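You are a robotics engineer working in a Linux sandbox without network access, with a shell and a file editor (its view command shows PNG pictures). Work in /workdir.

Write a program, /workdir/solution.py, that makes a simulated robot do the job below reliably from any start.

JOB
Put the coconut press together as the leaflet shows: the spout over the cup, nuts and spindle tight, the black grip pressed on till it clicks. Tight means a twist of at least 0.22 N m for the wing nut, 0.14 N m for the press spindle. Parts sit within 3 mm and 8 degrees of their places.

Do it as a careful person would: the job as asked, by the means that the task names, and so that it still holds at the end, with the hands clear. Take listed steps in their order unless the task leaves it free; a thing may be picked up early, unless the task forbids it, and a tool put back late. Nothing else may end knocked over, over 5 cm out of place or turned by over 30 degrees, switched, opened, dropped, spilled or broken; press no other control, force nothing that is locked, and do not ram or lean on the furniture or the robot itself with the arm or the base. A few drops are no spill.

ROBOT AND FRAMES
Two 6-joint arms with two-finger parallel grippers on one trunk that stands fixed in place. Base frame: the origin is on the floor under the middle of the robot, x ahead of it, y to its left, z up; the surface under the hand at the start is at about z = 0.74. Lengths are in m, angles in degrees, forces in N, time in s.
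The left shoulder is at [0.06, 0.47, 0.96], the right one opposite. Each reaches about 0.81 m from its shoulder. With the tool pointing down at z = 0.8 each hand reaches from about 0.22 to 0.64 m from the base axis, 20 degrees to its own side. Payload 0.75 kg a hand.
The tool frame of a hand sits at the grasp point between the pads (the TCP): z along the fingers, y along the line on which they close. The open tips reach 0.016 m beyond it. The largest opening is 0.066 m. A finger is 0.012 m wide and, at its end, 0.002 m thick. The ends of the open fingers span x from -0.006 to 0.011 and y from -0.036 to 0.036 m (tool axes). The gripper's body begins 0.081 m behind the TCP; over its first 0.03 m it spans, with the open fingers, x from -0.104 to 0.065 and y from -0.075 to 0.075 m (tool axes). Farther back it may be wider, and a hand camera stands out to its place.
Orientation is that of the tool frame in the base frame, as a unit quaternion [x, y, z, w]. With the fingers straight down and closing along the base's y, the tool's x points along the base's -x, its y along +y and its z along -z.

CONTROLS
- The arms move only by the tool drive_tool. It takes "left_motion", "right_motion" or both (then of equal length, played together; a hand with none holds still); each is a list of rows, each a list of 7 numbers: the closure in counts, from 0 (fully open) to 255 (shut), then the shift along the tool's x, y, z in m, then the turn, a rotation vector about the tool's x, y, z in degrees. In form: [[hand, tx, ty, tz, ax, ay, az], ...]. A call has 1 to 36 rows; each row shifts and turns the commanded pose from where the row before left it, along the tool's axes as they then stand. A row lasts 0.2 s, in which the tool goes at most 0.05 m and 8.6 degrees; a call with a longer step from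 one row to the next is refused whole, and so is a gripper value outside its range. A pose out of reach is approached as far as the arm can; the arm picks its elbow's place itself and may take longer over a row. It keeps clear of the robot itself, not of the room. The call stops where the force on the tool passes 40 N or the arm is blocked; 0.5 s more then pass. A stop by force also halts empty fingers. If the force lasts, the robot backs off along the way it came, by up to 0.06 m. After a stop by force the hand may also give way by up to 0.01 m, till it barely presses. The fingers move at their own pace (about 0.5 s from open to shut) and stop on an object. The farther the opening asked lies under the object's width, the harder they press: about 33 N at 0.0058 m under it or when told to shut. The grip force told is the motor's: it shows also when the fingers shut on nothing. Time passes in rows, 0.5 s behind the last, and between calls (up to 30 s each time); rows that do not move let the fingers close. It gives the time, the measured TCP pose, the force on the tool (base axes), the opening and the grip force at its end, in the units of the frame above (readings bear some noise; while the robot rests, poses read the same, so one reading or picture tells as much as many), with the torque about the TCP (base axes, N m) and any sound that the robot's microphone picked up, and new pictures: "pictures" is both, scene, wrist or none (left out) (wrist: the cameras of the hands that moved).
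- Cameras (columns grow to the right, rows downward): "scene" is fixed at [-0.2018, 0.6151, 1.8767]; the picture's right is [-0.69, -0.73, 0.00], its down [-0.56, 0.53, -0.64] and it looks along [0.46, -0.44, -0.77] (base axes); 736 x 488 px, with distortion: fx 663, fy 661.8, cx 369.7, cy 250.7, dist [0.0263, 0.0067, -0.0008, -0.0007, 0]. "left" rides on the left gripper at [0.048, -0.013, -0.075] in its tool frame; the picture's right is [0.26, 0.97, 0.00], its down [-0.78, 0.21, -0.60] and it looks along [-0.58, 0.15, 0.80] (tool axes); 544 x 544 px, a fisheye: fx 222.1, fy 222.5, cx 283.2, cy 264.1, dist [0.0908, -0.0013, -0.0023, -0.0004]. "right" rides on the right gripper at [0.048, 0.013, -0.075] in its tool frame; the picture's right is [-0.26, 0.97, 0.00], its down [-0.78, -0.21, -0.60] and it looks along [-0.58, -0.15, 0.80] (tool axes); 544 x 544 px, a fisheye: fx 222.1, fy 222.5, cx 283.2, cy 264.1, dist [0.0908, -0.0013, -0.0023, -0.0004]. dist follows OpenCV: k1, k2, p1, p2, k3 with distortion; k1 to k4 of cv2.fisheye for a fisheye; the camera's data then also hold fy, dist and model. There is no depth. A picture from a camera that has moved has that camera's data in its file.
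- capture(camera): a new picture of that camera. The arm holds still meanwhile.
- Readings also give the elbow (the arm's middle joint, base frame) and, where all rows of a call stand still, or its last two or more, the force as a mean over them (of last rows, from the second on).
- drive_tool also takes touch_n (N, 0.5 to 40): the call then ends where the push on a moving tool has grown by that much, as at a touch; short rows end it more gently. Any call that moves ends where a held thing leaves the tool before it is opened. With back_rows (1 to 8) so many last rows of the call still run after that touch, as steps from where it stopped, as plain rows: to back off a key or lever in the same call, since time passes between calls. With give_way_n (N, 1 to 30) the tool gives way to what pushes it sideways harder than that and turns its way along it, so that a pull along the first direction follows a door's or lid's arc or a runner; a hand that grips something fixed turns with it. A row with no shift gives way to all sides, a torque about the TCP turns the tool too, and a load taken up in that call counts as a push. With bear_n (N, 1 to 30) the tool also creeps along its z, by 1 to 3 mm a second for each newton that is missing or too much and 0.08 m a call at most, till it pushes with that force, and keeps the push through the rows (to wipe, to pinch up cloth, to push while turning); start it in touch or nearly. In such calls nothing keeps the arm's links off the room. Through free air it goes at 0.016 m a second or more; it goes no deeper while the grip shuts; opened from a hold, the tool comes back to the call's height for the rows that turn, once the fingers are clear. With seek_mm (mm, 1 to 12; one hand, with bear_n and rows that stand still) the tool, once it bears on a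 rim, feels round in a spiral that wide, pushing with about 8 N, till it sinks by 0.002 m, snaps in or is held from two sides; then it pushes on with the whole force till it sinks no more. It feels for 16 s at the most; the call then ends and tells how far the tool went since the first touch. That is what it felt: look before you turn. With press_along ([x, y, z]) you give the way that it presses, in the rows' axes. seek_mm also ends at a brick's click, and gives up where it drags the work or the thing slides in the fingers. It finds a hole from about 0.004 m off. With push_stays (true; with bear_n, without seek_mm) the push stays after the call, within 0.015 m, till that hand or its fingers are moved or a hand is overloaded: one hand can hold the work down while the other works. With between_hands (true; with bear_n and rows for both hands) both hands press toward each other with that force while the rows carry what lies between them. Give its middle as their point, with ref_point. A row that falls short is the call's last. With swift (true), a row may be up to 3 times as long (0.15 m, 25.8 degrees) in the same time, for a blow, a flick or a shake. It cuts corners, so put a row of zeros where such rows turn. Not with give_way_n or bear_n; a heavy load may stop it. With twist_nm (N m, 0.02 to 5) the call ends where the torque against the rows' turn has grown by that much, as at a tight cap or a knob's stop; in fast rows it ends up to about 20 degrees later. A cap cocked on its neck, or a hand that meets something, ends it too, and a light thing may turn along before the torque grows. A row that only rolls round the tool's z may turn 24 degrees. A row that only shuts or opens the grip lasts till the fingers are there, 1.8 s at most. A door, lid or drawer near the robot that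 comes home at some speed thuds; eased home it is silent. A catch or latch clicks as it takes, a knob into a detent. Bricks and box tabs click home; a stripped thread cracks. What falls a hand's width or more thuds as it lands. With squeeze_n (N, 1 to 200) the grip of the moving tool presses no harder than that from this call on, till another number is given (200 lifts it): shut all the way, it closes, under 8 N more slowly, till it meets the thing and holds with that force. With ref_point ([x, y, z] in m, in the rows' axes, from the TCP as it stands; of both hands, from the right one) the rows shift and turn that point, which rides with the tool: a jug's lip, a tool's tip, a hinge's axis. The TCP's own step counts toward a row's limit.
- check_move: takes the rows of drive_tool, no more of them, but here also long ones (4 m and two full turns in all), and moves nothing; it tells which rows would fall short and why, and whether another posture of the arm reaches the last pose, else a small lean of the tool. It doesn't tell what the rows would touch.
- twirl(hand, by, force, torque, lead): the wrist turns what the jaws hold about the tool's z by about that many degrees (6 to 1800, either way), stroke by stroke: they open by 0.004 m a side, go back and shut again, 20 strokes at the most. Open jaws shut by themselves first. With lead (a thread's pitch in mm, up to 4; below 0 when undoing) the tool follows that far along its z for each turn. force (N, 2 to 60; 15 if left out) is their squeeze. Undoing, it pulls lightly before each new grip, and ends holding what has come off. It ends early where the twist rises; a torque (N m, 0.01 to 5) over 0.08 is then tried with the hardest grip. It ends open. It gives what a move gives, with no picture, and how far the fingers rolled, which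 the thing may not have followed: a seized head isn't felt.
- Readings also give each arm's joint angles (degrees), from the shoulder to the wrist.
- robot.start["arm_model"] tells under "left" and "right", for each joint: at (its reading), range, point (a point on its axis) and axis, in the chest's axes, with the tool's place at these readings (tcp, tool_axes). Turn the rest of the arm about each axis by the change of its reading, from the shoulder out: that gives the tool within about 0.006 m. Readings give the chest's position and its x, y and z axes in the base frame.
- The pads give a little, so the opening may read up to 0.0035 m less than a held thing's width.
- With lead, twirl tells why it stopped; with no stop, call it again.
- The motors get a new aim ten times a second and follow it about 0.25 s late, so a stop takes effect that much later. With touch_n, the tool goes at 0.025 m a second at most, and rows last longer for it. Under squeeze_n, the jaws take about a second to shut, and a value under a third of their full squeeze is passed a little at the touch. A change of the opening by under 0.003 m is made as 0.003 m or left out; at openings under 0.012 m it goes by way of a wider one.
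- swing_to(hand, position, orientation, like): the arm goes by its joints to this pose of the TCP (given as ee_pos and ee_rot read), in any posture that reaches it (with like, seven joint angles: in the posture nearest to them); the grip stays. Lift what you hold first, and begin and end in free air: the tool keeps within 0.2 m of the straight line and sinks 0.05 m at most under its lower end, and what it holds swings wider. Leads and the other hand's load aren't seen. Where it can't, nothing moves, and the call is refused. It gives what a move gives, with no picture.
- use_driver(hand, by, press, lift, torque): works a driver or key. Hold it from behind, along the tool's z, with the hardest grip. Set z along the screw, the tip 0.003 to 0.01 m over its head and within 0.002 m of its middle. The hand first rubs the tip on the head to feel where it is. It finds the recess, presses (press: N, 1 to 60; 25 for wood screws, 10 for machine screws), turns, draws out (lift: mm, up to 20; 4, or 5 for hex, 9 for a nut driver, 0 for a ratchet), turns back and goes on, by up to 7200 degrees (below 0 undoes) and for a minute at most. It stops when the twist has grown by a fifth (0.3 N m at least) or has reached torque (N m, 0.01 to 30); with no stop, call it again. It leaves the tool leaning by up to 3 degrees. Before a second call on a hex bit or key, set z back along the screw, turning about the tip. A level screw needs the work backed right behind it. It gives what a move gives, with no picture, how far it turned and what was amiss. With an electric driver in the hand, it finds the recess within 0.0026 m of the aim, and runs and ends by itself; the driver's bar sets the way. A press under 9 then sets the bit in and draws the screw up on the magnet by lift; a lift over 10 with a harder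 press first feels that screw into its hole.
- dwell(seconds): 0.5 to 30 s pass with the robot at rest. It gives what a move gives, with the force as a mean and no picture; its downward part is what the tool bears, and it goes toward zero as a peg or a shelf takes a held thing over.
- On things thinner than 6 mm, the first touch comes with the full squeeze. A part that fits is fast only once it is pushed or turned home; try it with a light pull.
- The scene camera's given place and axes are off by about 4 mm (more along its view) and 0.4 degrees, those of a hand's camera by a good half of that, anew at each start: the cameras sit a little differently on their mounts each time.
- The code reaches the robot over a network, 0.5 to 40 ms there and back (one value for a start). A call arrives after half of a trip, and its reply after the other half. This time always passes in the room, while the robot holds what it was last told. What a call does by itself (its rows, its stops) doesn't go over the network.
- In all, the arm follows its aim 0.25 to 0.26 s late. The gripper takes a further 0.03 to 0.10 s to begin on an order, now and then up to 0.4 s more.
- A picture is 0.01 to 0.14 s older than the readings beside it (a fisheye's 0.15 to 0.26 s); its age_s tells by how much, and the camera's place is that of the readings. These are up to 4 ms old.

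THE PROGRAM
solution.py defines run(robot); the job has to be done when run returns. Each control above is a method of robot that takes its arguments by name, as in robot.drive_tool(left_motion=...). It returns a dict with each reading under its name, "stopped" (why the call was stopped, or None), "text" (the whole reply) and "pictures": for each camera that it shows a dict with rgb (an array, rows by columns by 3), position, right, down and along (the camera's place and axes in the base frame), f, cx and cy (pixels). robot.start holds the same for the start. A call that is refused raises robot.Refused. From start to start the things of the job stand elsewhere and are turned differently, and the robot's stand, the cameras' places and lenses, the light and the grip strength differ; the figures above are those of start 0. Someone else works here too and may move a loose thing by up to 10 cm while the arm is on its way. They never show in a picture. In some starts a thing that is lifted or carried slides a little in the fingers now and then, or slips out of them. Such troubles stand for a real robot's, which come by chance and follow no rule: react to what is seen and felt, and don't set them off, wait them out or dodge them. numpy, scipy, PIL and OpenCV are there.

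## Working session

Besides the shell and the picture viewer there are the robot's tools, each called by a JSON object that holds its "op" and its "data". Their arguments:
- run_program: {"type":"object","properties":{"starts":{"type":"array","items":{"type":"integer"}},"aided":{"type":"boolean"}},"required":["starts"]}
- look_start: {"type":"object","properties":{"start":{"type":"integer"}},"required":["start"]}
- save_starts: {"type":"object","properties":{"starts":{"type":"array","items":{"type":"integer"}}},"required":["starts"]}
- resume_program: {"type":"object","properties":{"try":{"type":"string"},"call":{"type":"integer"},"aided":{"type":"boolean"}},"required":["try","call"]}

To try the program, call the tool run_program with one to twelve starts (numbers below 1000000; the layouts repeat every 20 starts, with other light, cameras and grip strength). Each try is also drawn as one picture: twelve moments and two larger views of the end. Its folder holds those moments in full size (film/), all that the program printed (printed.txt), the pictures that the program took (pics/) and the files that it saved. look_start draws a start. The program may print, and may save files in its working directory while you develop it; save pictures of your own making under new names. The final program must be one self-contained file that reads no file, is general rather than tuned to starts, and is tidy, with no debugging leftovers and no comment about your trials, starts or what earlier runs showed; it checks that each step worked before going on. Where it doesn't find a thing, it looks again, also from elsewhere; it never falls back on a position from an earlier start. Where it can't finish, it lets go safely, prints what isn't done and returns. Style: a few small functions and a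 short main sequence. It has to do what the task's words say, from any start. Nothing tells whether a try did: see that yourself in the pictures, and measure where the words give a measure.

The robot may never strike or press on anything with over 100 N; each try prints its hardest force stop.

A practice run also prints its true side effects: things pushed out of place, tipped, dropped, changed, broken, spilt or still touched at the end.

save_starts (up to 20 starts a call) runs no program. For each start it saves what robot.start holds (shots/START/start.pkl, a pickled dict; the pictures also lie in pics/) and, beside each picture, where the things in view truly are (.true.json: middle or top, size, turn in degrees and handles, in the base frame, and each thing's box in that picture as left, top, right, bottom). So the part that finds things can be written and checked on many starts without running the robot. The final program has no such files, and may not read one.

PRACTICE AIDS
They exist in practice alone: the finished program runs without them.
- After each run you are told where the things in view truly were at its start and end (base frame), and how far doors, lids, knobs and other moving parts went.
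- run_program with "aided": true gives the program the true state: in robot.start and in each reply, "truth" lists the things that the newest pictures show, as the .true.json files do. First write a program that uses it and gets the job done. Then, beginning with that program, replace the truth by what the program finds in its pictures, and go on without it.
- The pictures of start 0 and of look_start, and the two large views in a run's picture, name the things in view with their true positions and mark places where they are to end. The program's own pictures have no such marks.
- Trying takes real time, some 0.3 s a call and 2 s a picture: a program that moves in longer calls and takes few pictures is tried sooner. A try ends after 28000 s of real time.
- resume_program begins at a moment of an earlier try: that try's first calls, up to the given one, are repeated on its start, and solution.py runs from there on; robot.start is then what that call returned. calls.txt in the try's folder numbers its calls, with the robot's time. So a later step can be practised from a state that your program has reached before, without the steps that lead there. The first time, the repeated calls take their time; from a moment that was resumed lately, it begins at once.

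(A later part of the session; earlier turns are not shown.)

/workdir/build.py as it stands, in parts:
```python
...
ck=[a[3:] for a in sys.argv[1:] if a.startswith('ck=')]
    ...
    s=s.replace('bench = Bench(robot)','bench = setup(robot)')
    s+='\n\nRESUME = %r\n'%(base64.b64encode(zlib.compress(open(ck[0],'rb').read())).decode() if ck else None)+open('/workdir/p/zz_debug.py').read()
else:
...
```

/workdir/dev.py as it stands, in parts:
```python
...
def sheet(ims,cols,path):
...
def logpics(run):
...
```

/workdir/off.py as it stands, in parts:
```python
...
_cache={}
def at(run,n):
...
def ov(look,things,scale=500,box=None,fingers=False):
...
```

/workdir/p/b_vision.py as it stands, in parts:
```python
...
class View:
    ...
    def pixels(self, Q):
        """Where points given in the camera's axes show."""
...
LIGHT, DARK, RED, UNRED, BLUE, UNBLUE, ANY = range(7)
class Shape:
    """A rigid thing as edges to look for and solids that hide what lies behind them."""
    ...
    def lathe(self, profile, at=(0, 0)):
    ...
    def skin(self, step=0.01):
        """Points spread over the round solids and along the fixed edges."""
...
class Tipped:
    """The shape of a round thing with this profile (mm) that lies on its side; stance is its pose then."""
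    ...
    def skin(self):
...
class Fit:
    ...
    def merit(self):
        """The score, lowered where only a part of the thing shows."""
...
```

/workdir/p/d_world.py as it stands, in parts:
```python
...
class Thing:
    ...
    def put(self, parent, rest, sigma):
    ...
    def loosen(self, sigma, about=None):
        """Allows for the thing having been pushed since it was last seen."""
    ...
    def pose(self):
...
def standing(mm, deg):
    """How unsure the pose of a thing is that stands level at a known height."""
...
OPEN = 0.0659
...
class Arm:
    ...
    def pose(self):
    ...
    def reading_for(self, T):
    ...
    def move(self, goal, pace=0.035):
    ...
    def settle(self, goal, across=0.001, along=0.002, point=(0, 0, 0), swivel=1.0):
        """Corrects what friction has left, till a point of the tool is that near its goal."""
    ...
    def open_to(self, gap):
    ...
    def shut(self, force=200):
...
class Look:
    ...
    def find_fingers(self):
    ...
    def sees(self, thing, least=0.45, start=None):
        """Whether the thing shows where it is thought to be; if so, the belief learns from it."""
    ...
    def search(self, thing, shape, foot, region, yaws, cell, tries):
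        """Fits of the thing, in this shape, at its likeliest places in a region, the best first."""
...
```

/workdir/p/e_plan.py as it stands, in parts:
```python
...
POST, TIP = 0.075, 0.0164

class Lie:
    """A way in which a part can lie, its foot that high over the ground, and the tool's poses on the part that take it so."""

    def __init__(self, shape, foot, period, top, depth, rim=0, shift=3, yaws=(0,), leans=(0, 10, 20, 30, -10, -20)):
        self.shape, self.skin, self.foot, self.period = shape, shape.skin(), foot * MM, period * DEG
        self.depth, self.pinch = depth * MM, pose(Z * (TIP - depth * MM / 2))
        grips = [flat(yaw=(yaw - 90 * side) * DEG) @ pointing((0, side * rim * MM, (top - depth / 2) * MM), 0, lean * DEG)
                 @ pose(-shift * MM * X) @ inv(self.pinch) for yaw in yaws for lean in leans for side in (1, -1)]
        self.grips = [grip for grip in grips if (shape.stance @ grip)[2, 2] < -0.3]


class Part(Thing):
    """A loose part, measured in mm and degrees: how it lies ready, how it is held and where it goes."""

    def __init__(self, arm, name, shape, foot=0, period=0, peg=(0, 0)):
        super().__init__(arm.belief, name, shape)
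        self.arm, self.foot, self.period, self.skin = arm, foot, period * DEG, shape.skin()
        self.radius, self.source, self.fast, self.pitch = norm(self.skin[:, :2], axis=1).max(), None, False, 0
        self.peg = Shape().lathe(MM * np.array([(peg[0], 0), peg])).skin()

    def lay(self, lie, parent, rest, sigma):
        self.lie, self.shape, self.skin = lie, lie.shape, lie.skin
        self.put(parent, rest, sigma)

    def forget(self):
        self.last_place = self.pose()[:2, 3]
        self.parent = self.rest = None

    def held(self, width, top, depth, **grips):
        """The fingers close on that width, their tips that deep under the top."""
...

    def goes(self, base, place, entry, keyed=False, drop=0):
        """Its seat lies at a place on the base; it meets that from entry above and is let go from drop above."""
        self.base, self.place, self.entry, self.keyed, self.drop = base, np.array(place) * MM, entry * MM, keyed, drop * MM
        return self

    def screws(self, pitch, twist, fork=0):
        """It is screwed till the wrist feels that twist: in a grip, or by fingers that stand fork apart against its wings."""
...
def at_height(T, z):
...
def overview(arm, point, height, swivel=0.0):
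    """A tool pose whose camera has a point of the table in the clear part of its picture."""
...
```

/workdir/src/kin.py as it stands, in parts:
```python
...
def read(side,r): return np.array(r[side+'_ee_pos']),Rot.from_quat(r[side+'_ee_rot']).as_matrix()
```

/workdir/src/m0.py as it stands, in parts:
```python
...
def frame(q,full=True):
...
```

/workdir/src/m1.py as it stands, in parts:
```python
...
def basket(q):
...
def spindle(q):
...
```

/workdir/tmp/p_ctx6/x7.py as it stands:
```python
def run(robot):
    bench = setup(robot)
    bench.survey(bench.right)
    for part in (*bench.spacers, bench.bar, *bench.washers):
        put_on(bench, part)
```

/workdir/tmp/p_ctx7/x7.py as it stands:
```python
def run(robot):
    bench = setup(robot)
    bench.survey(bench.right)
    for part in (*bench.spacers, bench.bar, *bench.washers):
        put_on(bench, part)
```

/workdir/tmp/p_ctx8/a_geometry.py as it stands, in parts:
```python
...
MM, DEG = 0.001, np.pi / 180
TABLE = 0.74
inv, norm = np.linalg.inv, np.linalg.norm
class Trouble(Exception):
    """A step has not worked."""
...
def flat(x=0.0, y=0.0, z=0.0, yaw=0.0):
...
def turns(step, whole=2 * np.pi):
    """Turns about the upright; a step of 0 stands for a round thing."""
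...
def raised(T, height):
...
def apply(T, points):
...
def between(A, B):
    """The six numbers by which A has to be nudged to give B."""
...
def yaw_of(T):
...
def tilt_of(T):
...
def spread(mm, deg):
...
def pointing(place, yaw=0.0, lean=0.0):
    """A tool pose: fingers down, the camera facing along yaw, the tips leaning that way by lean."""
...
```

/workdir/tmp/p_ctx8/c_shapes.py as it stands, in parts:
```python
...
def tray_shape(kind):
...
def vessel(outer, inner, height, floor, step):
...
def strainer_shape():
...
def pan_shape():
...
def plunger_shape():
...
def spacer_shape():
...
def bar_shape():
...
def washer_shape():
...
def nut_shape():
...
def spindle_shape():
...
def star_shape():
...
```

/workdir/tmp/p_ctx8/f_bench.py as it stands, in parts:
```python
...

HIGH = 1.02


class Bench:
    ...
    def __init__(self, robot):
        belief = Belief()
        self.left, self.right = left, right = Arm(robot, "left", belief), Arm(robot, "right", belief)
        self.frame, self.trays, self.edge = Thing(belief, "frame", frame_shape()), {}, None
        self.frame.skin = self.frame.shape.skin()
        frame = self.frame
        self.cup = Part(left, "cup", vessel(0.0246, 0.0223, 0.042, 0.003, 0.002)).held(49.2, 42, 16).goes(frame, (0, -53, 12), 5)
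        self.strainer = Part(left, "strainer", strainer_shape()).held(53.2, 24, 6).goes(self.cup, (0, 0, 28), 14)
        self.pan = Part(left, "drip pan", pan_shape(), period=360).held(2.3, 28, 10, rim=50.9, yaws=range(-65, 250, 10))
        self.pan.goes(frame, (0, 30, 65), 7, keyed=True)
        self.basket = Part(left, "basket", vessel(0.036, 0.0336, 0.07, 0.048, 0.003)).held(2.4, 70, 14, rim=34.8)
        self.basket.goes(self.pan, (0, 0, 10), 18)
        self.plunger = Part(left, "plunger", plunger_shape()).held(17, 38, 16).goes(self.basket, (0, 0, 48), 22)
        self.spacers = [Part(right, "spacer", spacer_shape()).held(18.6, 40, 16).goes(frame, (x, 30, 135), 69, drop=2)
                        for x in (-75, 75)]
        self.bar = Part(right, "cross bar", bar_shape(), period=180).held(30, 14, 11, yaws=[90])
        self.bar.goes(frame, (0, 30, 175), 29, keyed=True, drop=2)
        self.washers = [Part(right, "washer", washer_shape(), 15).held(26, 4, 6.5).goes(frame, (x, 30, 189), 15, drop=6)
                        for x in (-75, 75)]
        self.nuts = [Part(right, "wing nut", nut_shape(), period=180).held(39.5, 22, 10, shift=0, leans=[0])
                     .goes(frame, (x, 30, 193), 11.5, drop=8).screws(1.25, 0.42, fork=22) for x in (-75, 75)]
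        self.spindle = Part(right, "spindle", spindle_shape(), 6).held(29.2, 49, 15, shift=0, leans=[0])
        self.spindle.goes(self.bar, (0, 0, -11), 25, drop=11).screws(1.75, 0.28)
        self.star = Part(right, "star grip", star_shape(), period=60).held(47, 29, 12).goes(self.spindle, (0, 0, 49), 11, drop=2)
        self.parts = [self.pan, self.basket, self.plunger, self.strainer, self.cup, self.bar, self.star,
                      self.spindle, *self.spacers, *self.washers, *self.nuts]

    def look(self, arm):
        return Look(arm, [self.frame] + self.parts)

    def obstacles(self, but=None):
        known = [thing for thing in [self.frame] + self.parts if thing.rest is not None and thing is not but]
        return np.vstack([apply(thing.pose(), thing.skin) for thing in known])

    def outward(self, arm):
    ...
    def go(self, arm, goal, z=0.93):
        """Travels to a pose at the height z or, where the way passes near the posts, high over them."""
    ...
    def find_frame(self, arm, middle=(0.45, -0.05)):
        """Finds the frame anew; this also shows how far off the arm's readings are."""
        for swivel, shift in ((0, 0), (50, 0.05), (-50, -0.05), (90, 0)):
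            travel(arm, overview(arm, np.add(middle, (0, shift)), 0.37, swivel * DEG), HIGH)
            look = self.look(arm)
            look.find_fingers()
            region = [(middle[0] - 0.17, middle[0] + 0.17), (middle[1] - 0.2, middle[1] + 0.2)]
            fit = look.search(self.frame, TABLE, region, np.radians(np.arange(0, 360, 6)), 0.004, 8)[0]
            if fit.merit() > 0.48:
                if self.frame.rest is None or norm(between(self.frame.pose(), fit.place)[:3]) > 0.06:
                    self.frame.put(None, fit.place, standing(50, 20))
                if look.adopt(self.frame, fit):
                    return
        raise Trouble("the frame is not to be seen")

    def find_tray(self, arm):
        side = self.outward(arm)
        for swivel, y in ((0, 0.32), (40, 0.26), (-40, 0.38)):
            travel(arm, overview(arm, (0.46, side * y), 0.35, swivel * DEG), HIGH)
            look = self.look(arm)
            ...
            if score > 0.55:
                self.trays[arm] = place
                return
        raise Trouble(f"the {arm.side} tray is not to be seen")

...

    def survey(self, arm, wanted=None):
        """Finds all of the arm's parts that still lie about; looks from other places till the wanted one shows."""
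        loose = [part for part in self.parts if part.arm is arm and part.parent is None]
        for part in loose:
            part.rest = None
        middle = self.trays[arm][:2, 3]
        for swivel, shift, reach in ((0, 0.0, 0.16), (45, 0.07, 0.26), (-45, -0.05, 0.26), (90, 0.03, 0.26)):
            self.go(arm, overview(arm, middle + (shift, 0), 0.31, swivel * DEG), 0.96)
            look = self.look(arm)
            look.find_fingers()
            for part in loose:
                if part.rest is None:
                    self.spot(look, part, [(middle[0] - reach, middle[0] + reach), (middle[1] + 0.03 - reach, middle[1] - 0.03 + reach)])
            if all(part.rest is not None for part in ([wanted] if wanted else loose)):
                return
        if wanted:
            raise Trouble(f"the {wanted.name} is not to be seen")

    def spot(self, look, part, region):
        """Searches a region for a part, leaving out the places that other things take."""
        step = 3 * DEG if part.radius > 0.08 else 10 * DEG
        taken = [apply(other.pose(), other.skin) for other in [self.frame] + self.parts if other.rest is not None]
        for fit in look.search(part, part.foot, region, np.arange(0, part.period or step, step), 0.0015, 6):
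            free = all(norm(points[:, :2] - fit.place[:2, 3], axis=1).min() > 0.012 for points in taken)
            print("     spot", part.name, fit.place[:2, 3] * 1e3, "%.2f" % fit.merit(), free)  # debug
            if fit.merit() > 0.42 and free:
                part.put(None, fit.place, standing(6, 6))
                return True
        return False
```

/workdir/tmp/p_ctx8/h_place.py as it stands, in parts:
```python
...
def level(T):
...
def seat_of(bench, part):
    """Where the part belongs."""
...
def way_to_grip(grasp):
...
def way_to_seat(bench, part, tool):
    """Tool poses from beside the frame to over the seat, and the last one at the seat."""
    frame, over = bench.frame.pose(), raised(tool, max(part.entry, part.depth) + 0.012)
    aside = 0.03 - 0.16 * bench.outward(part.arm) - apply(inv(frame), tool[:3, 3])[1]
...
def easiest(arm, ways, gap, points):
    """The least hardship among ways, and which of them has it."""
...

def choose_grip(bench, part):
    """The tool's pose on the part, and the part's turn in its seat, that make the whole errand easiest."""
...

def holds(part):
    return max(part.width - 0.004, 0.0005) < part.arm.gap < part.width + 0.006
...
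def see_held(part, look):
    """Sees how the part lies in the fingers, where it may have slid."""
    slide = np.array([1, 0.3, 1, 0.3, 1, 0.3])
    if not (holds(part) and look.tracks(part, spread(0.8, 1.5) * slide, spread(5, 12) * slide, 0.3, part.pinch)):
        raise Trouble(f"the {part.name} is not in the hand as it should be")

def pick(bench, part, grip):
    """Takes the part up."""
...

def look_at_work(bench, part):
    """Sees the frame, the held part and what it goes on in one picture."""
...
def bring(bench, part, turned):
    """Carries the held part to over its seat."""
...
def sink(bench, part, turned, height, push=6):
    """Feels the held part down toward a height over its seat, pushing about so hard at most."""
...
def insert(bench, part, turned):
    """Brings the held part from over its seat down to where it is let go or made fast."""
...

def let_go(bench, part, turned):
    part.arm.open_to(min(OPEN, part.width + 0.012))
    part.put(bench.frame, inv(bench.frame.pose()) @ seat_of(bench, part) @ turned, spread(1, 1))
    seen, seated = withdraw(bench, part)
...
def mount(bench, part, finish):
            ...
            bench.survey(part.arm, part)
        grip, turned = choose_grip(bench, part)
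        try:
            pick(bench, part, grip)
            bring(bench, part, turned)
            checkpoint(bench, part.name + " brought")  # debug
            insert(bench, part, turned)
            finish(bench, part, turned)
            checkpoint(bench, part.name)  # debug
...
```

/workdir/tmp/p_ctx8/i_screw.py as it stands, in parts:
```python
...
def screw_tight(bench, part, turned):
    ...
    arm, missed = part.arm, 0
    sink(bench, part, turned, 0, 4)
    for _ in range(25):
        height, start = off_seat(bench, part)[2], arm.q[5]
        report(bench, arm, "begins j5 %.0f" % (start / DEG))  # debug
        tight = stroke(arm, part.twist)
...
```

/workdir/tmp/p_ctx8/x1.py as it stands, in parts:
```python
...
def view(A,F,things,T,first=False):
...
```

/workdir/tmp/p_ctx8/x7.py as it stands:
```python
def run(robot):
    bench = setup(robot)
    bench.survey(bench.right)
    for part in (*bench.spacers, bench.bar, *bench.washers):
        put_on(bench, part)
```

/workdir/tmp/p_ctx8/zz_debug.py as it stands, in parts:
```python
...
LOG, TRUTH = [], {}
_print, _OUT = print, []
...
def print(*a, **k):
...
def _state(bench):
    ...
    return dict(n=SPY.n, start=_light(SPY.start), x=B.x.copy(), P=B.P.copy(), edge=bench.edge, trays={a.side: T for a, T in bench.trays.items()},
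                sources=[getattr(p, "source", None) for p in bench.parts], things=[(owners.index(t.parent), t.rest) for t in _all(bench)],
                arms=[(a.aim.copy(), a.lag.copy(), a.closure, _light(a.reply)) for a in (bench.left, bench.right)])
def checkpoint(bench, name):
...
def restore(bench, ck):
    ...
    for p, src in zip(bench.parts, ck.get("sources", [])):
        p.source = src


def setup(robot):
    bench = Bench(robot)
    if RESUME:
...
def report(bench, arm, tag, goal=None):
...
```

```bash
cd /workdir && python3 - <<'E'
def sub(f,a,b,n=1):
    s=open(f).read(); assert s.count(a)>=1,(f,a); assert n!=1 or s.count(a)==1,(f,a,s.count(a)); open(f,'w').write(s.replace(a,b))
def cut(f,a,b,new):
    s=open(f).read(); i=s.index(a); j=s.index(b,i) if b else len(s); open(f,'w').write(s[:i]+new+s[j:])
cut('p/e_plan.py','class Lie:','    def goes(self','''class Lie:
    """A way in which a part can lie, and the tool's poses on it that take it with the tips depth under its top (mm)."""

    def __init__(self, shape, top, depth, foot=0, period=0, rim=0, shift=3, yaws=(0,), leans=(0, 10, 20, 30, -10, -20)):
        self.shape, self.skin, self.foot, self.period = shape, shape.skin(), foot * MM, period * DEG
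        self.depth, self.pinch = depth * MM, pose(Z * (TIP - depth * MM / 2))
        grips = [flat(yaw=(yaw - 90 * side) * DEG) @ pointing((0, side * rim * MM, (top - depth / 2) * MM), 0, lean * DEG)
                 @ pose(-shift * MM * X) @ inv(self.pinch) for yaw in yaws for lean in leans for side in (1, -1)]
        self.grips = [grip for grip in grips if (shape.stance @ grip)[2, 2] < -0.3]


class Part(Thing):
    """A loose part, in mm: the width that the fingers close on, how it lies ready and how after a fall, and its peg."""

    def __init__(self, arm, name, width, ready, *fallen, peg=(0, 0)):
        super().__init__(arm.belief, name, ready.shape)
        self.arm, self.width, self.ready, self.lies, self.period = arm, width * MM, ready, [ready, *fallen], ready.period
        self.radius, self.peg = norm(ready.skin[:, :2], axis=1).max(), Shape().lathe(MM * np.array([(peg[0], 0), peg])).skin()
        self.source, self.last_place, self.fast = None, None, False

    def lay(self, lie, parent, rest, sigma):
        self.lie, self.shape, self.skin = lie, lie.shape, lie.skin
        self.put(parent, rest, sigma)

    def forget(self):
        self.last_place = self.pose()[:2, 3]
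        self.parent = self.rest = None

''')
cut('p/f_bench.py','        frame = self.frame\n','    def look(self','''        self.fixtures = []
        self.list_vessels(left, self.frame)
        self.list_fittings(right, self.frame)
        self.parts = [self.pan, self.basket, self.plunger, self.strainer, self.cup, self.bar, self.star,
                      self.spindle, *self.spacers, *self.washers, *self.nuts]

    def list_vessels(self, arm, frame):
        tipped = Lie(Tipped([(24.6, 0), (24.6, 42), (22.3, 42), (22.3, 3)], ANY), 36, 12, period=360, leans=ASLANT)
        self.cup = Part(arm, "cup", 49.2, Lie(vessel(0.0246, 0.0223, 0.042, 0.003, 0.002), 42, 16), tipped)
        self.cup.goes(frame, (0, -53, 12), 5)
        self.strainer = Part(arm, "strainer", 53.2, Lie(strainer_shape(), 24, 6)).goes(self.cup, (0, 0, 28), 14)
        self.pan = Part(arm, "drip pan", 2.3, Lie(pan_shape(), 28, 10, period=360, rim=50.9, yaws=range(-65, 250, 10)))
        self.pan.goes(frame, (0, 30, 65), 7, keyed=True)
        tipped = Lie(Tipped([(36, 0), (36, 70), (33.6, 70), (33.6, 48)], ANY), 68, 10, period=360, rim=34.8,
                     yaws=range(0, 360, 15), leans=(-35, -45, -55, 35, 45))
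        self.basket = Part(arm, "basket", 2.4, Lie(vessel(0.036, 0.0336, 0.07, 0.048, 0.003), 70, 14, rim=34.8), tipped)
        self.basket.goes(self.pan, (0, 0, 10), 18)
        self.plunger = Part(arm, "plunger", 17, Lie(plunger_shape(), 38, 16)).goes(self.basket, (0, 0, 48), 22)

    def list_fittings(self, arm, frame):
        lies = Lie(spacer_shape(), 40, 16), Lie(Tipped([(9.3, 0), (9.3, 40), (4.6, 40)], DARK), 35, 10, period=180, leans=ASLANT)
        self.spacers = [Part(arm, "spacer", 18.6, *lies, peg=(3, 10)).goes(frame, (x, 30, 135), 69, drop=2) for x in (-75, 75)]
        self.bar = Part(arm, "cross bar", 30, Lie(bar_shape(), 14, 11, period=180, yaws=[90]))
        self.bar.goes(frame, (0, 30, 175), 29, keyed=True, drop=2)
        lies = Lie(washer_shape(), 4, 6.5, foot=12), Lie(washer_shape(), 4, 3.5, leans=[0])
        self.washers = [Part(arm, "washer", 26, *lies, peg=(8, 16)).goes(frame, (x, 30, 189), 15, drop=6) for x in (-75, 75)]
        self.nuts = [Part(arm, "wing nut", 39.5, Lie(nut_shape(), 22, 10, period=180, shift=0, leans=[0]))
                     .goes(frame, (x, 30, 193), 11.5, drop=8).screws(1.25, 0.42, fork=22) for x in (-75, 75)]
        tipped = Lie(Tipped([(5.3, 0), (5.3, 28), (14.6, 28), (14.6, 48), (4.8, 49), (4.8, 59)], UNBLUE), 45, 12, period=360, leans=ASLANT)
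        self.spindle = Part(arm, "spindle", 29.2, Lie(spindle_shape(), 49, 15, foot=3, shift=0, leans=[0]), tipped, peg=(11, 28))
        self.spindle.goes(self.bar, (0, 0, -11), 25, drop=11).screws(1.75, 0.28)
        self.star = Part(arm, "star grip", 47, Lie(star_shape(), 29, 12, period=60)).goes(self.spindle, (0, 0, 49), 11, drop=2)

''')
sub('p/f_bench.py','HIGH = 1.02\n','HIGH, TRAY = 1.02, TABLE + 0.003\nASLANT = (-45, -55, -65, -75, -90)\n')
sub('p/f_bench.py','''        return np.vstack([apply(thing.pose(), thing.skin) for thing in known])
''','''        return np.vstack([apply(thing.pose(), thing.skin) for thing in known] + self.fixtures)

    def ground(self, arm, place):
        """The height of what a thing at this place lies on: the arm's tray, the frame's plate or the table."""
        for T, half, height in ((self.trays[arm], (0.132, 0.167), TRAY), (self.frame.pose(), (0.1, 0.09), TABLE + 0.009)):
            if np.all(abs(between(T, place)[:2]) < half):
                return height
        return TABLE
''')
sub('p/f_bench.py','look.search(self.frame, TABLE,','look.search(self.frame, self.frame.shape, TABLE,')
sub('p/f_bench.py','''                self.trays[arm] = place
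''','''                self.trays[arm] = place
                self.fixtures.append(apply(place, tray_shape(ANY).tubes[0][0]))
''')
cut('p/f_bench.py','    def survey(self',None,'''    def survey(self, arm, wanted=None):
        """Finds all of the arm's parts that still lie about; looks from other places till the wanted one shows."""
        loose = [part for part in self.parts if part.arm is arm and part.parent is None]
        for part in loose:
            part.rest = None
        tray = self.trays[arm][:2, 3]
        lost = tray + (0.03, 0) if wanted is None or wanted.last_place is None else wanted.last_place
        for middle, swivel, reach in ((tray, 0, 0.16), (lost, 45, 0.2), (tray - (0.05, 0), -45, 0.26), (tray + (0.07, 0), 90, 0.26)):
            self.go(arm, overview(arm, middle, 0.31, swivel * DEG), 0.96)
            look = self.look(arm)
            look.find_fingers()
            for part in loose:
                if part.rest is None and self.spot(look, part, part.lies if wanted else [part.ready], TRAY, middle, reach, 0.1):
                    self.fixtures += [] if wanted else [apply(at_height(part.pose(), TRAY), part.peg)]
            if wanted.rest is not None and self.inspect(wanted) if wanted else all(part.rest is not None for part in loose):
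                return
        if wanted:
            raise Trouble(f"the {wanted.name} is not to be seen")

    def inspect(self, part):
        """Sees from near by how a part lies that has been found anew."""
        arm, place = part.arm, part.pose()
        ground, part.rest = self.ground(arm, place), None
        self.go(arm, overview(arm, place[:2, 3], 0.21 if ground == TRAY else 0.31), 0.96)
        return self.spot(self.look(arm), part, part.lies, ground, place[:2, 3], 0.05, 0)

    def spot(self, look, part, lies, ground, middle, reach, bias):
        """Searches round a place for a part, leaving out the places that other things take; bias favours its ready lie."""
        region, found = [(middle[0] - reach, middle[0] + reach), (middle[1] + 0.03 - reach, middle[1] - 0.03 + reach)], []
        taken = [apply(other.pose(), other.skin) for other in [self.frame] + self.parts if other.rest is not None]
        step = 3 * DEG if part.radius > 0.08 else 10 * DEG
        for lie in lies:
            for fit in look.search(part, lie.shape, ground + lie.foot, region, np.arange(0, lie.period or step, step), 0.0015, 6):
                free = all(norm(points[:, :2] - fit.place[:2, 3], axis=1).min() > 0.009 for points in taken)
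                print("     spot", part.name, lies.index(lie), fit.place[:2, 3] * 1e3, "%.0f %.2f" % (yaw_of(fit.place) / DEG, fit.merit()), free)  # debug
                if fit.merit() > 0.42 and free:
                    found.append((fit.merit() + bias * (lie is part.ready), lie, fit.place))
                    break
        if found:
            _, lie, place = max(found, key=lambda option: option[0])
            part.lay(lie, None, place, standing(6, 6))
        return bool(found)
''')
# ---- placing
f='p/h_place.py'
sub(f,'max(part.entry, part.depth)','max(part.entry, part.ready.depth)')
sub(f,'0.3, part.pinch)):','0.3, part.ready.pinch)):')
cut(f,'def choose_grip(','def holds(','''class Errand:
    """The easiest way to fetch a part: which way round it is taken, the tool's pose on it, the fingers' opening, its turn in its seat."""

    def __init__(self, bench, part):
        arm, points, seat = part.arm, bench.obstacles(but=part), seat_of(bench, part)
        takes, puts = [T @ part.shape.stance for T in turns(part.lie.period)], turns(part.period * part.keyed)
        options = []
        for grip in part.lie.grips:
            putting, j = easiest(arm, [way_to_seat(bench, part, seat @ T @ grip) for T in puts], part.width + 0.01, points)
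            for opening, narrowness in ((part.width + 0.024, 0), (part.width + 0.01, 8)):
                if putting + narrowness < min([option[0] for option in options], default=np.inf):
                    taking, i = easiest(arm, [way_to_grip(level(part.pose()) @ T @ grip) for T in takes], opening, points)
                    options.append((putting + taking + narrowness, takes[i], grip, min(OPEN, opening), puts[j]))
        cost, self.take, self.grip, self.opening, self.turned = min(options, key=lambda option: option[0], default=[np.inf] * 5)
        if cost > 1000:
            raise Trouble(f"the {part.name} cannot be brought to its place")
        print("   grip cost %.1f lean %.0f open %.0f" % (cost, tilt_of(self.grip) / DEG, self.opening * 1e3), arm.reading_for(part.pose() @ self.take @ self.grip) / DEG, arm.reading_for(seat @ self.turned @ self.grip) / DEG)  # debug


''')
cut(f,'def pick(','def look_at_work(','''def pick(bench, part, errand):
    """Takes the part up."""
    arm, grip = part.arm, errand.take @ errand.grip
    arm.open_to(errand.opening)
    bench.go(arm, way_to_grip(level(part.pose()) @ grip)[0])
    for stage, unsure in ((1, standing(6, 4)), (2, standing(1, 1))):
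        part.loosen(unsure)
        if not bench.look(arm).sees(part, 0.4):
            part.forget()
            raise Trouble(f"the {part.name} is no longer where it was")
        goal = way_to_grip(level(part.pose()) @ grip)[stage]
        if stage == 2:
            arm.settle(raised(goal, 0.025))
        arm.move(goal, 0.015)
    arm.settle(goal, 0.001, 0.001)
    arm.shut()
    report(bench, arm, "shut", goal)  # debug
    if part.parent is None:
        part.source = level(part.pose()) @ errand.take
    part.lay(part.ready, arm, inv(arm.pose()) @ part.pose() @ errand.take, spread(0.5, 1))
    part.loosen(np.array([0.5, 1.5, 1, 2, 2, 3]) * spread(1, 1), part.ready.pinch)
    if holds(part):
        arm.move(raised(arm.pose(), 0.04), 0.012)
    see_held(part, bench.look(arm))


''')
sub(f,'''        grip, turned = choose_grip(bench, part)
        try:
            pick(bench, part, grip)
            bring(bench, part, turned)
            checkpoint(bench, part.name + " brought")  # debug
            insert(bench, part, turned)
            finish(bench, part, turned)''','''        errand = Errand(bench, part)
        try:
            pick(bench, part, errand)
            bring(bench, part, errand.turned)
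            checkpoint(bench, part.name + " brought")  # debug
            insert(bench, part, errand.turned)
            finish(bench, part, errand.turned)''')
sub(f,'''def let_go(bench, part, turned):
    part.arm.open_to(min(OPEN, part.width + 0.012))
    part.put(bench.frame, inv(bench.frame.pose()) @ seat_of(bench, part) @ turned, spread(1, 1))''','''def let_go(bench, part, turned, height=0.0):
    """Opens the hand, which should leave the part that high over its seat, and checks that it is seated."""
    part.arm.open_to(min(OPEN, part.width + 0.012))
    part.put(bench.frame, inv(bench.frame.pose()) @ raised(seat_of(bench, part), height) @ turned, spread(1, 1))''')
sub('p/i_screw.py','''    sink(bench, part, turned, 0, 4)
''','''    sink(bench, part, turned, 0, 4)
    if tilt_of(arm.pose()) > 20 * DEG:
        let_go(bench, part, turned, part.drop)
''')
# ---- debug state
f='p/zz_debug.py'
sub(f,'''sources=[getattr''','''fixtures=[np.float32(p) for p in bench.fixtures], lies=[p.lies.index(getattr(p, "lie", p.ready)) for p in bench.parts], last=[p.last_place for p in bench.parts],
                sources=[getattr''')
sub(f,'''        p.source = src
''','''        p.source = src
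    bench.fixtures = list(ck.get("fixtures", []))
    for p, i, last in zip(bench.parts, ck.get("lies", [0] * 14), ck.get("last", [None] * 14)):
        p.lie, p.shape, p.skin, p.last_place = p.lies[i], p.lies[i].shape, p.lies[i].skin, last
''')
E
cat > tmp/fall1.py <<'E'
from off import *
import off,time
np.set_printoptions(suppress=True,precision=1)
def test(run,n,names,close=False):
    b,look=at(run,n); arm=look.arm
    print('==',run,n,[(t['name'][-6:],t['centre'],t['tilt']) for t in off.TRUTH['now'] if any(k in t['name'] for k in names) and 'tray' not in t['name']])
    parts=[p for p in b.parts if any(k in p.name for k in names)]
    for p in b.parts: p.rest=None
    off._OUT.clear(); t=time.time()
    for p in parts: b.spot(look,p,p.lies,TRAY,b.trays[arm][:2,3],0.16,0.1)
    print('\n'.join(off._OUT), '%.1fs'%(time.time()-t))
    return ov(look,[p for p in parts if p.rest is not None],scale=500)
ims=[]
s,L,P=logpics('029_start70')
ims.append(test('029_start70',201,['basket']))
ims.append(test('029_start70',203,['basket']))
off._cache.clear()
for n in (215,218): ims.append(test('030_start4',n,['spacer','spindle','washer']))
off._cache.clear()
for n in (210,213): ims.append(test('030_start10',n,['spacer','spindle','washer']))
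sheet(ims,3,'tmp/a.png')
E
(ulimit -v 3300000; timeout 500 python3 tmp/fall1.py)
```

```text
== 029_start70 201 [('basket', [0.544, 0.326, 0.779], 90)]
     spot basket 0 [486.8 506.3] 0 0.30 True
     spot basket 0 [529.3 503.5] -0 0.29 True
     spot basket 0 [506.3 502.8] 0 0.28 True
     spot basket 0 [591.7 490.4] -0 0.24 True
     spot basket 0 [553.4 257.8] -0 0.21 True
     spot basket 0 [557.1 267.7] 0 0.18 True
     spot basket 1 [548.9 326.6] -151 0.71 True
 0.8s
== 029_start70 203 [('basket', [0.544, 0.326, 0.779], 90)]
     spot basket 0 [568.4 496.1] -0 0.29 True
     spot basket 0 [601.4 490. ] -0 0.29 True
     spot basket 0 [555.7 504.9] 0 0.28 True
     spot basket 0 [578.5 494.6] -0 0.27 True
     spot basket 0 [372.9 244.4] 0 0.21 True
     spot basket 0 [434.5 316. ] -0 0.10 True
     spot basket 1 [549.6 327.3] 29 0.71 True
 0.8s
== 030_start4 215 [('spacer', [0.544, -0.164, 0.753], 90), ('spacer', [0.519, -0.204, 0.753], 90), ('washer', [0.436, -0.19, 0.757], 0), ('washer', [0.423, -0.221, 0.745], 180), ('pindle', [0.543, -0.374, 0.758], 90)]
     spot spindle 0 [ 534.8 -367.7] 0 0.34 True
     spot spindle 0 [ 422.3 -228.7] 0 0.24 True
     spot spindle 0 [ 434.9 -197.6] 0 0.21 True
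     spot spindle 0 [ 497.9 -212. ] 0 0.18 True
     spot spindle 0 [ 497.2 -323.4] -0 0.17 True
     spot spindle 0 [ 398.7 -335.4] -0 0.10 True
     spot spindle 1 [ 536.9 -369.5] 35 0.60 True
     spot spacer 0 [ 499.7 -330.2] 0 0.37 True
     spot spacer 0 [ 366.5 -197.7] 0 0.29 True
     spot spacer 0 [ 418.3 -223.1] -0 0.29 True
     spot spacer 0 [ 373.1 -264.7] -0 0.25 True
     spot spacer 0 [ 564.2 -265. ] -0 0.23 True
     spot spacer 0 [ 437.7 -190.9] -0 0.21 True
     spot spacer 1 [ 512.6 -199.9] 155 0.85 True
     spot spacer 0 [ 499.7 -330.2] 0 0.37 True
     spot spacer 0 [ 366.5 -197.7] 0 0.29 True
     spot spacer 0 [ 418.3 -223.1] -0 0.29 True
     spot spacer 0 [ 373.1 -264.7] -0 0.25 True
     spot spacer 0 [ 564.2 -265. ] -0 0.23 True
     spot spacer 0 [ 437.7 -190.9] -0 0.21 True
     spot spacer 1 [ 512.6 -199.9] 155 0.85 False
     spot spacer 1 [ 537.  -159.8] 111 0.85 True
     spot washer 0 [ 429.3 -187.3] 0 0.85 True
     spot washer 1 [ 416.2 -218.2] 0 0.88 True
     spot washer 0 [ 429.3 -187.3] 0 0.85 False
     spot washer 0 [ 417.4 -219.9] 0 0.75 True
     spot washer 1 [ 416.2 -218.2] 0 0.88 True
 2.2s
== 030_start4 218 [('spacer', [0.544, -0.164, 0.753], 90), ('spacer', [0.519, -0.204, 0.753], 90), ('washer', [0.436, -0.19, 0.757], 0), ('washer', [0.423, -0.221, 0.745], 180), ('pindle', [0.543, -0.374, 0.758], 90)]
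     spot spindle 0 [ 526.4 -351.3] 0 0.29 True
     spot spindle 0 [ 429.2 -201.4] -0 0.16 True
     spot spindle 0 [ 510.8 -341.1] 0 0.16 True
     spot spindle 0 [ 431. -188.] 0 0.14 True
     spot spindle 0 [ 488.8 -310.6] 0 0.13 True
     spot spindle 0 [ 488.2 -208.1] 0 0.13 True
     spot spindle 1 [ 538.5 -369.1] 35 0.59 True
     spot spacer 0 [ 500.6 -324.3] 0 0.29 True
     spot spacer 0 [ 514.1 -349.5] 0 0.27 False
     spot spacer 0 [ 428.4 -193. ] 0 0.22 True
     spot spacer 0 [ 556.4 -331.9] 0 0.13 True
     spot spacer 0 [ 547.1 -266.8] 0 0.13 True
     spot spacer 0 [ 482.4 -309.8] -0 0.12 True
     spot spacer 1 [ 538.5 -158.9] 111 0.87 True
     spot spacer 0 [ 500.6 -324.3] 0 0.29 True
     spot spacer 0 [ 514.1 -349.5] 0 0.27 False
     spot spacer 0 [ 428.4 -193. ] 0 0.22 True
     spot spacer 0 [ 556.4 -331.9] 0 0.13 True
     spot spacer 0 [ 547.1 -266.8] 0 0.13 True
     spot spacer 0 [ 482.4 -309.8] -0 0.12 True
     spot spacer 1 [ 538.6 -158.9] 111 0.85 False
     spot spacer 1 [ 514.2 -199. ] 155 0.82 True
     spot washer 0 [ 430.4 -186.9] -0 0.88 True
     spot washer 1 [ 430.3 -185.1] -0 0.59 True
     spot washer 0 [ 430.4 -186.9] -0 0.88 False
     spot washer 0 [ 535.4 -368.3] -0 0.23 False
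     spot washer 0 [ 541.1 -368.8] -0 0.16 False
     spot washer 0 [ 524.  -361.3] 0 0.10 False
     spot washer 0 [ 544.9 -154.5] 0 0.05 False
     spot washer 0 [ 551.5 -383. ] 0 -0.50 False
     spot washer 1 [ 430.4 -183.5] -0 0.50 False
     spot washer 1 [ 541.9 -377.9] -0 0.34 False
     spot washer 1 [ 529.5 -367.1] 0 0.01 False
     spot washer 1 [ 554.6 -148.4] 0 -0.09 False
     spot washer 1 [ 560.5 -393.5] 0 -0.50 False
     spot washer 1 [ 551.8 -380.6] 0 -0.50 False
 2.3s
== 030_start10 210 [('spacer', [0.492, -0.223, 0.763], 0), ('spacer', [0.454, -0.305, 0.753], 90), ('washer', [0.408, -0.239, 0.745], 0), ('washer', [0.393, -0.291, 0.745], 180), ('pindle', [0.509, -0.327, 0.758], 90)]
     spot spindle 0 [ 518.3 -324. ] -0 0.33 True
     spot spindle 0 [ 428.  -252.8] 0 0.24 True
     spot spindle 0 [ 416.8 -294.8] -0 0.20 True
     spot spindle 0 [ 500.2 -232.3] 0 0.19 True
     spot spindle 0 [ 376.7 -246.4] -0 0.19 True
     spot spindle 0 [ 497.4 -357.6] 0 0.17 True
     spot spindle 1 [ 519.  -329.3] 104 0.51 True
     spot spacer 0 [ 503.  -224.4] 0 0.80 True
     spot spacer 1 [ 463.9 -306.4] 127 0.95 True
     spot spacer 0 [ 503.  -224.4] 0 0.80 True
     spot spacer 1 [ 463.9 -306.4] 127 0.95 False
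     spot spacer 1 [ 554.3 -379.4] 1 0.55 True
     spot washer 0 [ 420.7 -242.3] 0 0.74 True
     spot washer 1 [ 419.  -240.1] -0 0.87 True
     spot washer 0 [ 420.7 -242.3] 0 0.74 False
     spot washer 0 [ 406.1 -292.6] 0 0.73 True
     spot washer 1 [ 419.  -240.1] -0 0.87 False
     spot washer 1 [ 403.9 -292.3] -0 0.85 True
 2.2s
== 030_start10 213 [('spacer', [0.492, -0.223, 0.763], 0), ('spacer', [0.454, -0.305, 0.753], 90), ('washer', [0.408, -0.239, 0.745], 0), ('washer', [0.393, -0.291, 0.745], 180), ('pindle', [0.509, -0.327, 0.758], 90)]
     spot spindle 0 [ 511.2 -318.9] 0 0.25 True
     spot spindle 0 [ 428.8 -257.7] 0 0.20 True
     spot spindle 0 [ 498.5 -323.4] 0 0.20 True
     spot spindle 0 [ 420.3 -291.5] -0 0.15 True
     spot spindle 0 [ 429.  -245.6] -0 0.13 True
     spot spindle 0 [ 491.8 -352.9] -0 0.12 True
     spot spindle 1 [ 518.7 -328.6] 104 0.53 True
     spot spacer 0 [ 413.2 -291.9] -0 0.32 True
     spot spacer 0 [ 424.3 -250.3] -0 0.32 True
     spot spacer 0 [ 498.5 -361.2] 0 0.30 True
     spot spacer 0 [ 592.5 -207.2] -0 0.19 True
     spot spacer 0 [ 491.3 -236.3] -0 0.17 True
     spot spacer 0 [ 561.3 -308.7] 0 0.14 True
     spot spacer 1 [ 463.9 -305.7] 127 0.92 True
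     spot spacer 0 [ 413.2 -291.9] -0 0.32 True
     spot spacer 0 [ 424.3 -250.3] -0 0.32 True
     spot spacer 0 [ 498.5 -361.2] 0 0.30 True
     spot spacer 0 [ 592.5 -207.2] -0 0.19 True
     spot spacer 0 [ 491.3 -236.3] -0 0.17 True
     spot spacer 0 [ 561.3 -308.7] 0 0.14 True
     spot spacer 1 [ 463.9 -305.7] 127 0.92 False
     spot spacer 1 [ 554.7 -376.7] -0 0.49 True
     spot washer 0 [ 420.1 -241.5] 0 0.66 True
     spot washer 1 [ 419.  -239.5] -0 0.89 True
     spot washer 0 [ 420.1 -241.5] 0 0.66 False
     spot washer 0 [ 405.6 -291.5] 0 0.62 True
     spot washer 1 [ 419.  -239.5] -0 0.89 False
     spot washer 1 [ 403.8 -291.4] 0 0.86 True
 2.2s
```

View /workdir/tmp/a.png

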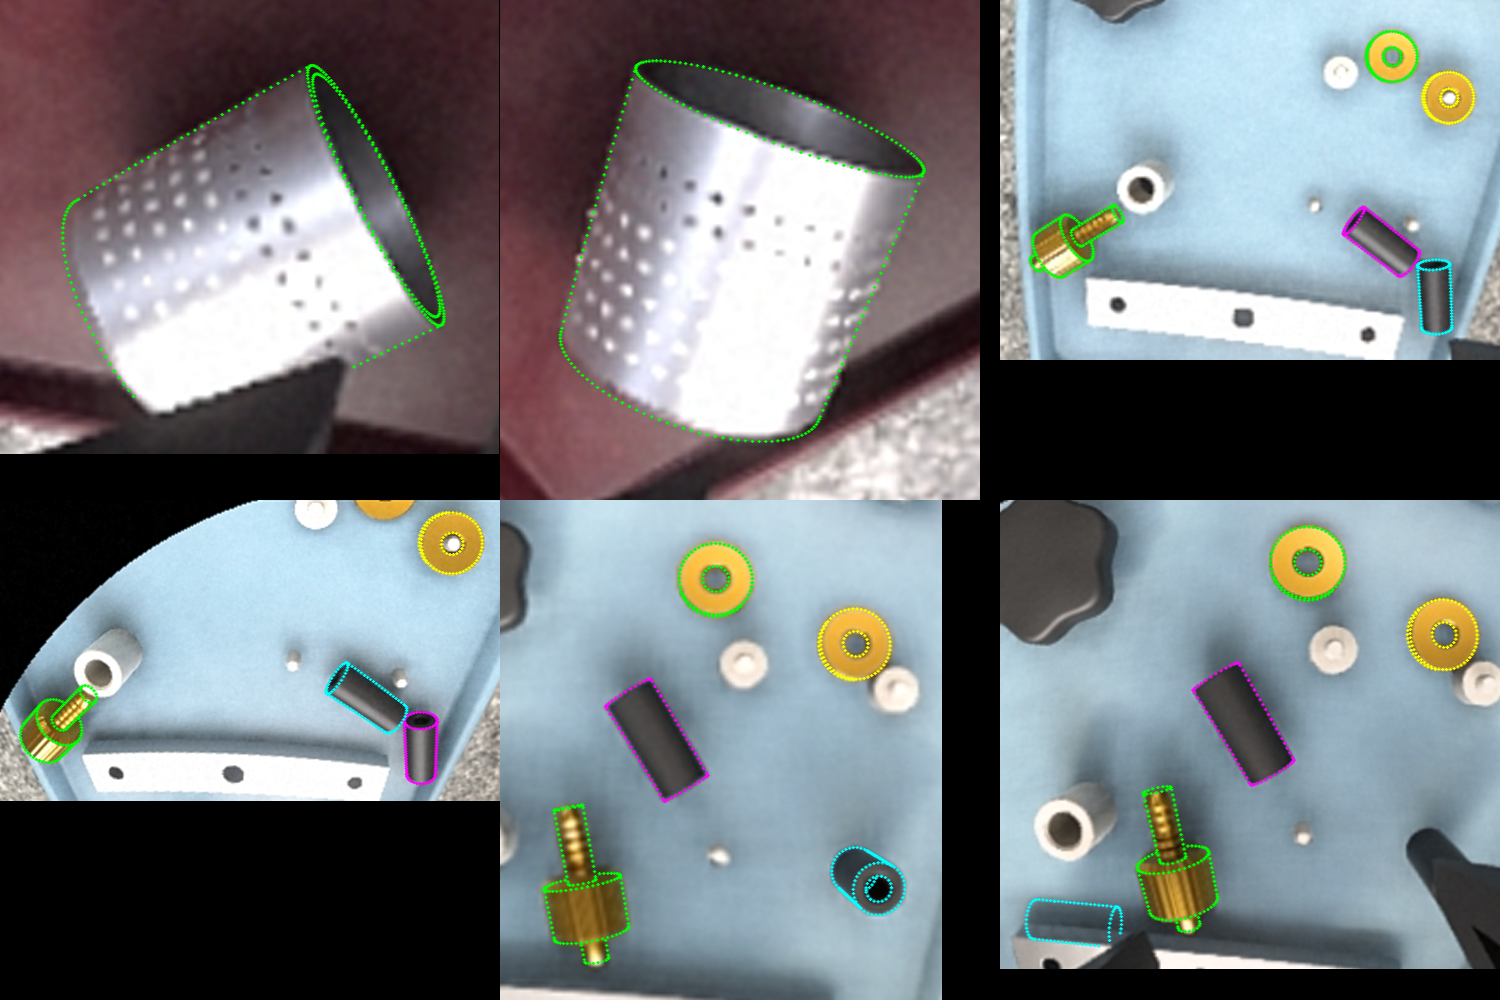

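```bash
cd /workdir && cat > tmp/fall2.py <<'E'
from off import *
import off,time
ims=[]
def test(run,n,key):
    b,look=at(run,n); arm=look.arm
    p=[p for p in b.parts if key in p.name][0]
    for q in b.parts: q.rest=None
    b.spot(look,p,p.lies[1:],TRAY,b.trays[arm][:2,3],0.16,0.1)
    look.sees(p,0.2); print(run,n,look.fit.score,yaw_of(p.pose())/DEG)
    uv=look.view.pixels(apply(inv(look.camera.pose())@p.pose(),p.skin)); c=uv.mean(0).astype(int); h=int(np.ptp(uv,axis=0).max()/2+10)
    ims.append(cv2.resize(look.view.pic['rgb'][c[1]-h:c[1]+h,c[0]-h:c[0]+h],(400,400),interpolation=cv2.INTER_CUBIC))
    ims.append(cv2.resize(ov(look,[p],scale=400),(400,400)))
for n in (201,203,205): test('029_start70',n,'basket')
off._cache.clear()
test('030_start4',166,'spindle')
off._cache.clear()
for n in (160,213): test('030_start10',n,'spindle')
sheet(ims,4,'tmp/b.png')
E
(ulimit -v 3300000; timeout 500 python3 tmp/fall2.py)
```

```text
     spot basket 0 [548.89 326.58] -151 0.71 True
     #201 sees basket True 0.72/0.88 moved [ 0.5  -0.54 -0.04] own [-0.17  0.72 -0.04 -0.01 -0.    0.01] | err [ 5.4  0.  11. ] tilt 0.0 true 90
029_start70 201 0.7164957963203434 -150.8447826407964
     spot basket 0 [549.59 327.33] 29 0.71 True
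     #203 sees basket True 0.71/1.00 moved [ 0.19  0.18 -0.13] own [ 0.25  0.06 -0.13 -0.    0.   -0.01] | err [ 5.8  1.5 10.9] tilt 0.0 true 90
029_start70 203 0.7121735383143261 29.218454614598055
     spot basket 0 [550.15 326.33] 29 0.74 True
     #205 sees basket True 0.74/1.00 moved [ 0.4   0.38 -0.09] own [ 0.54  0.13 -0.09 -0.01  0.   -0.02] | err [ 6.6  0.7 10.9] tilt 0.0 true 90
029_start70 205 0.7438210086025913 29.433889766553303
     spot spindle 0 [ 537.71 -370.56] 36 0.54 True
     #166 sees spindle True 0.55/1.00 moved [-0.21  0.23  0.01] own [-0.04  0.31  0.01 -0.    0.   -0.24] | err [-5.5  3.7  2. ] tilt 0.0 true 90
030_start4 166 0.546749412655971 35.26756257199539
     spot spindle 0 [ 518.58 -329.47] 104 0.52 True
     #160 sees spindle True 0.52/1.00 moved [-0.29 -0.05  0.09] own [ 0.03  0.29  0.09 -0.    0.    0.21] | err [ 8.3 -1.5  3.1] tilt 0.0 true 90
030_start10 160 0.5199099788024744 104.52851610296214
     spot spindle 0 [ 518.65 -328.57] 104 0.53 True
     #213 sees spindle True 0.54/1.00 moved [-0.04  0.07  0.09] own [0.08 0.03 0.09 0.   0.   0.15] | err [ 9.6 -1.5  4.1] tilt 0.0 true 90
030_start10 213 0.535198631040578 104.03755639783083
```

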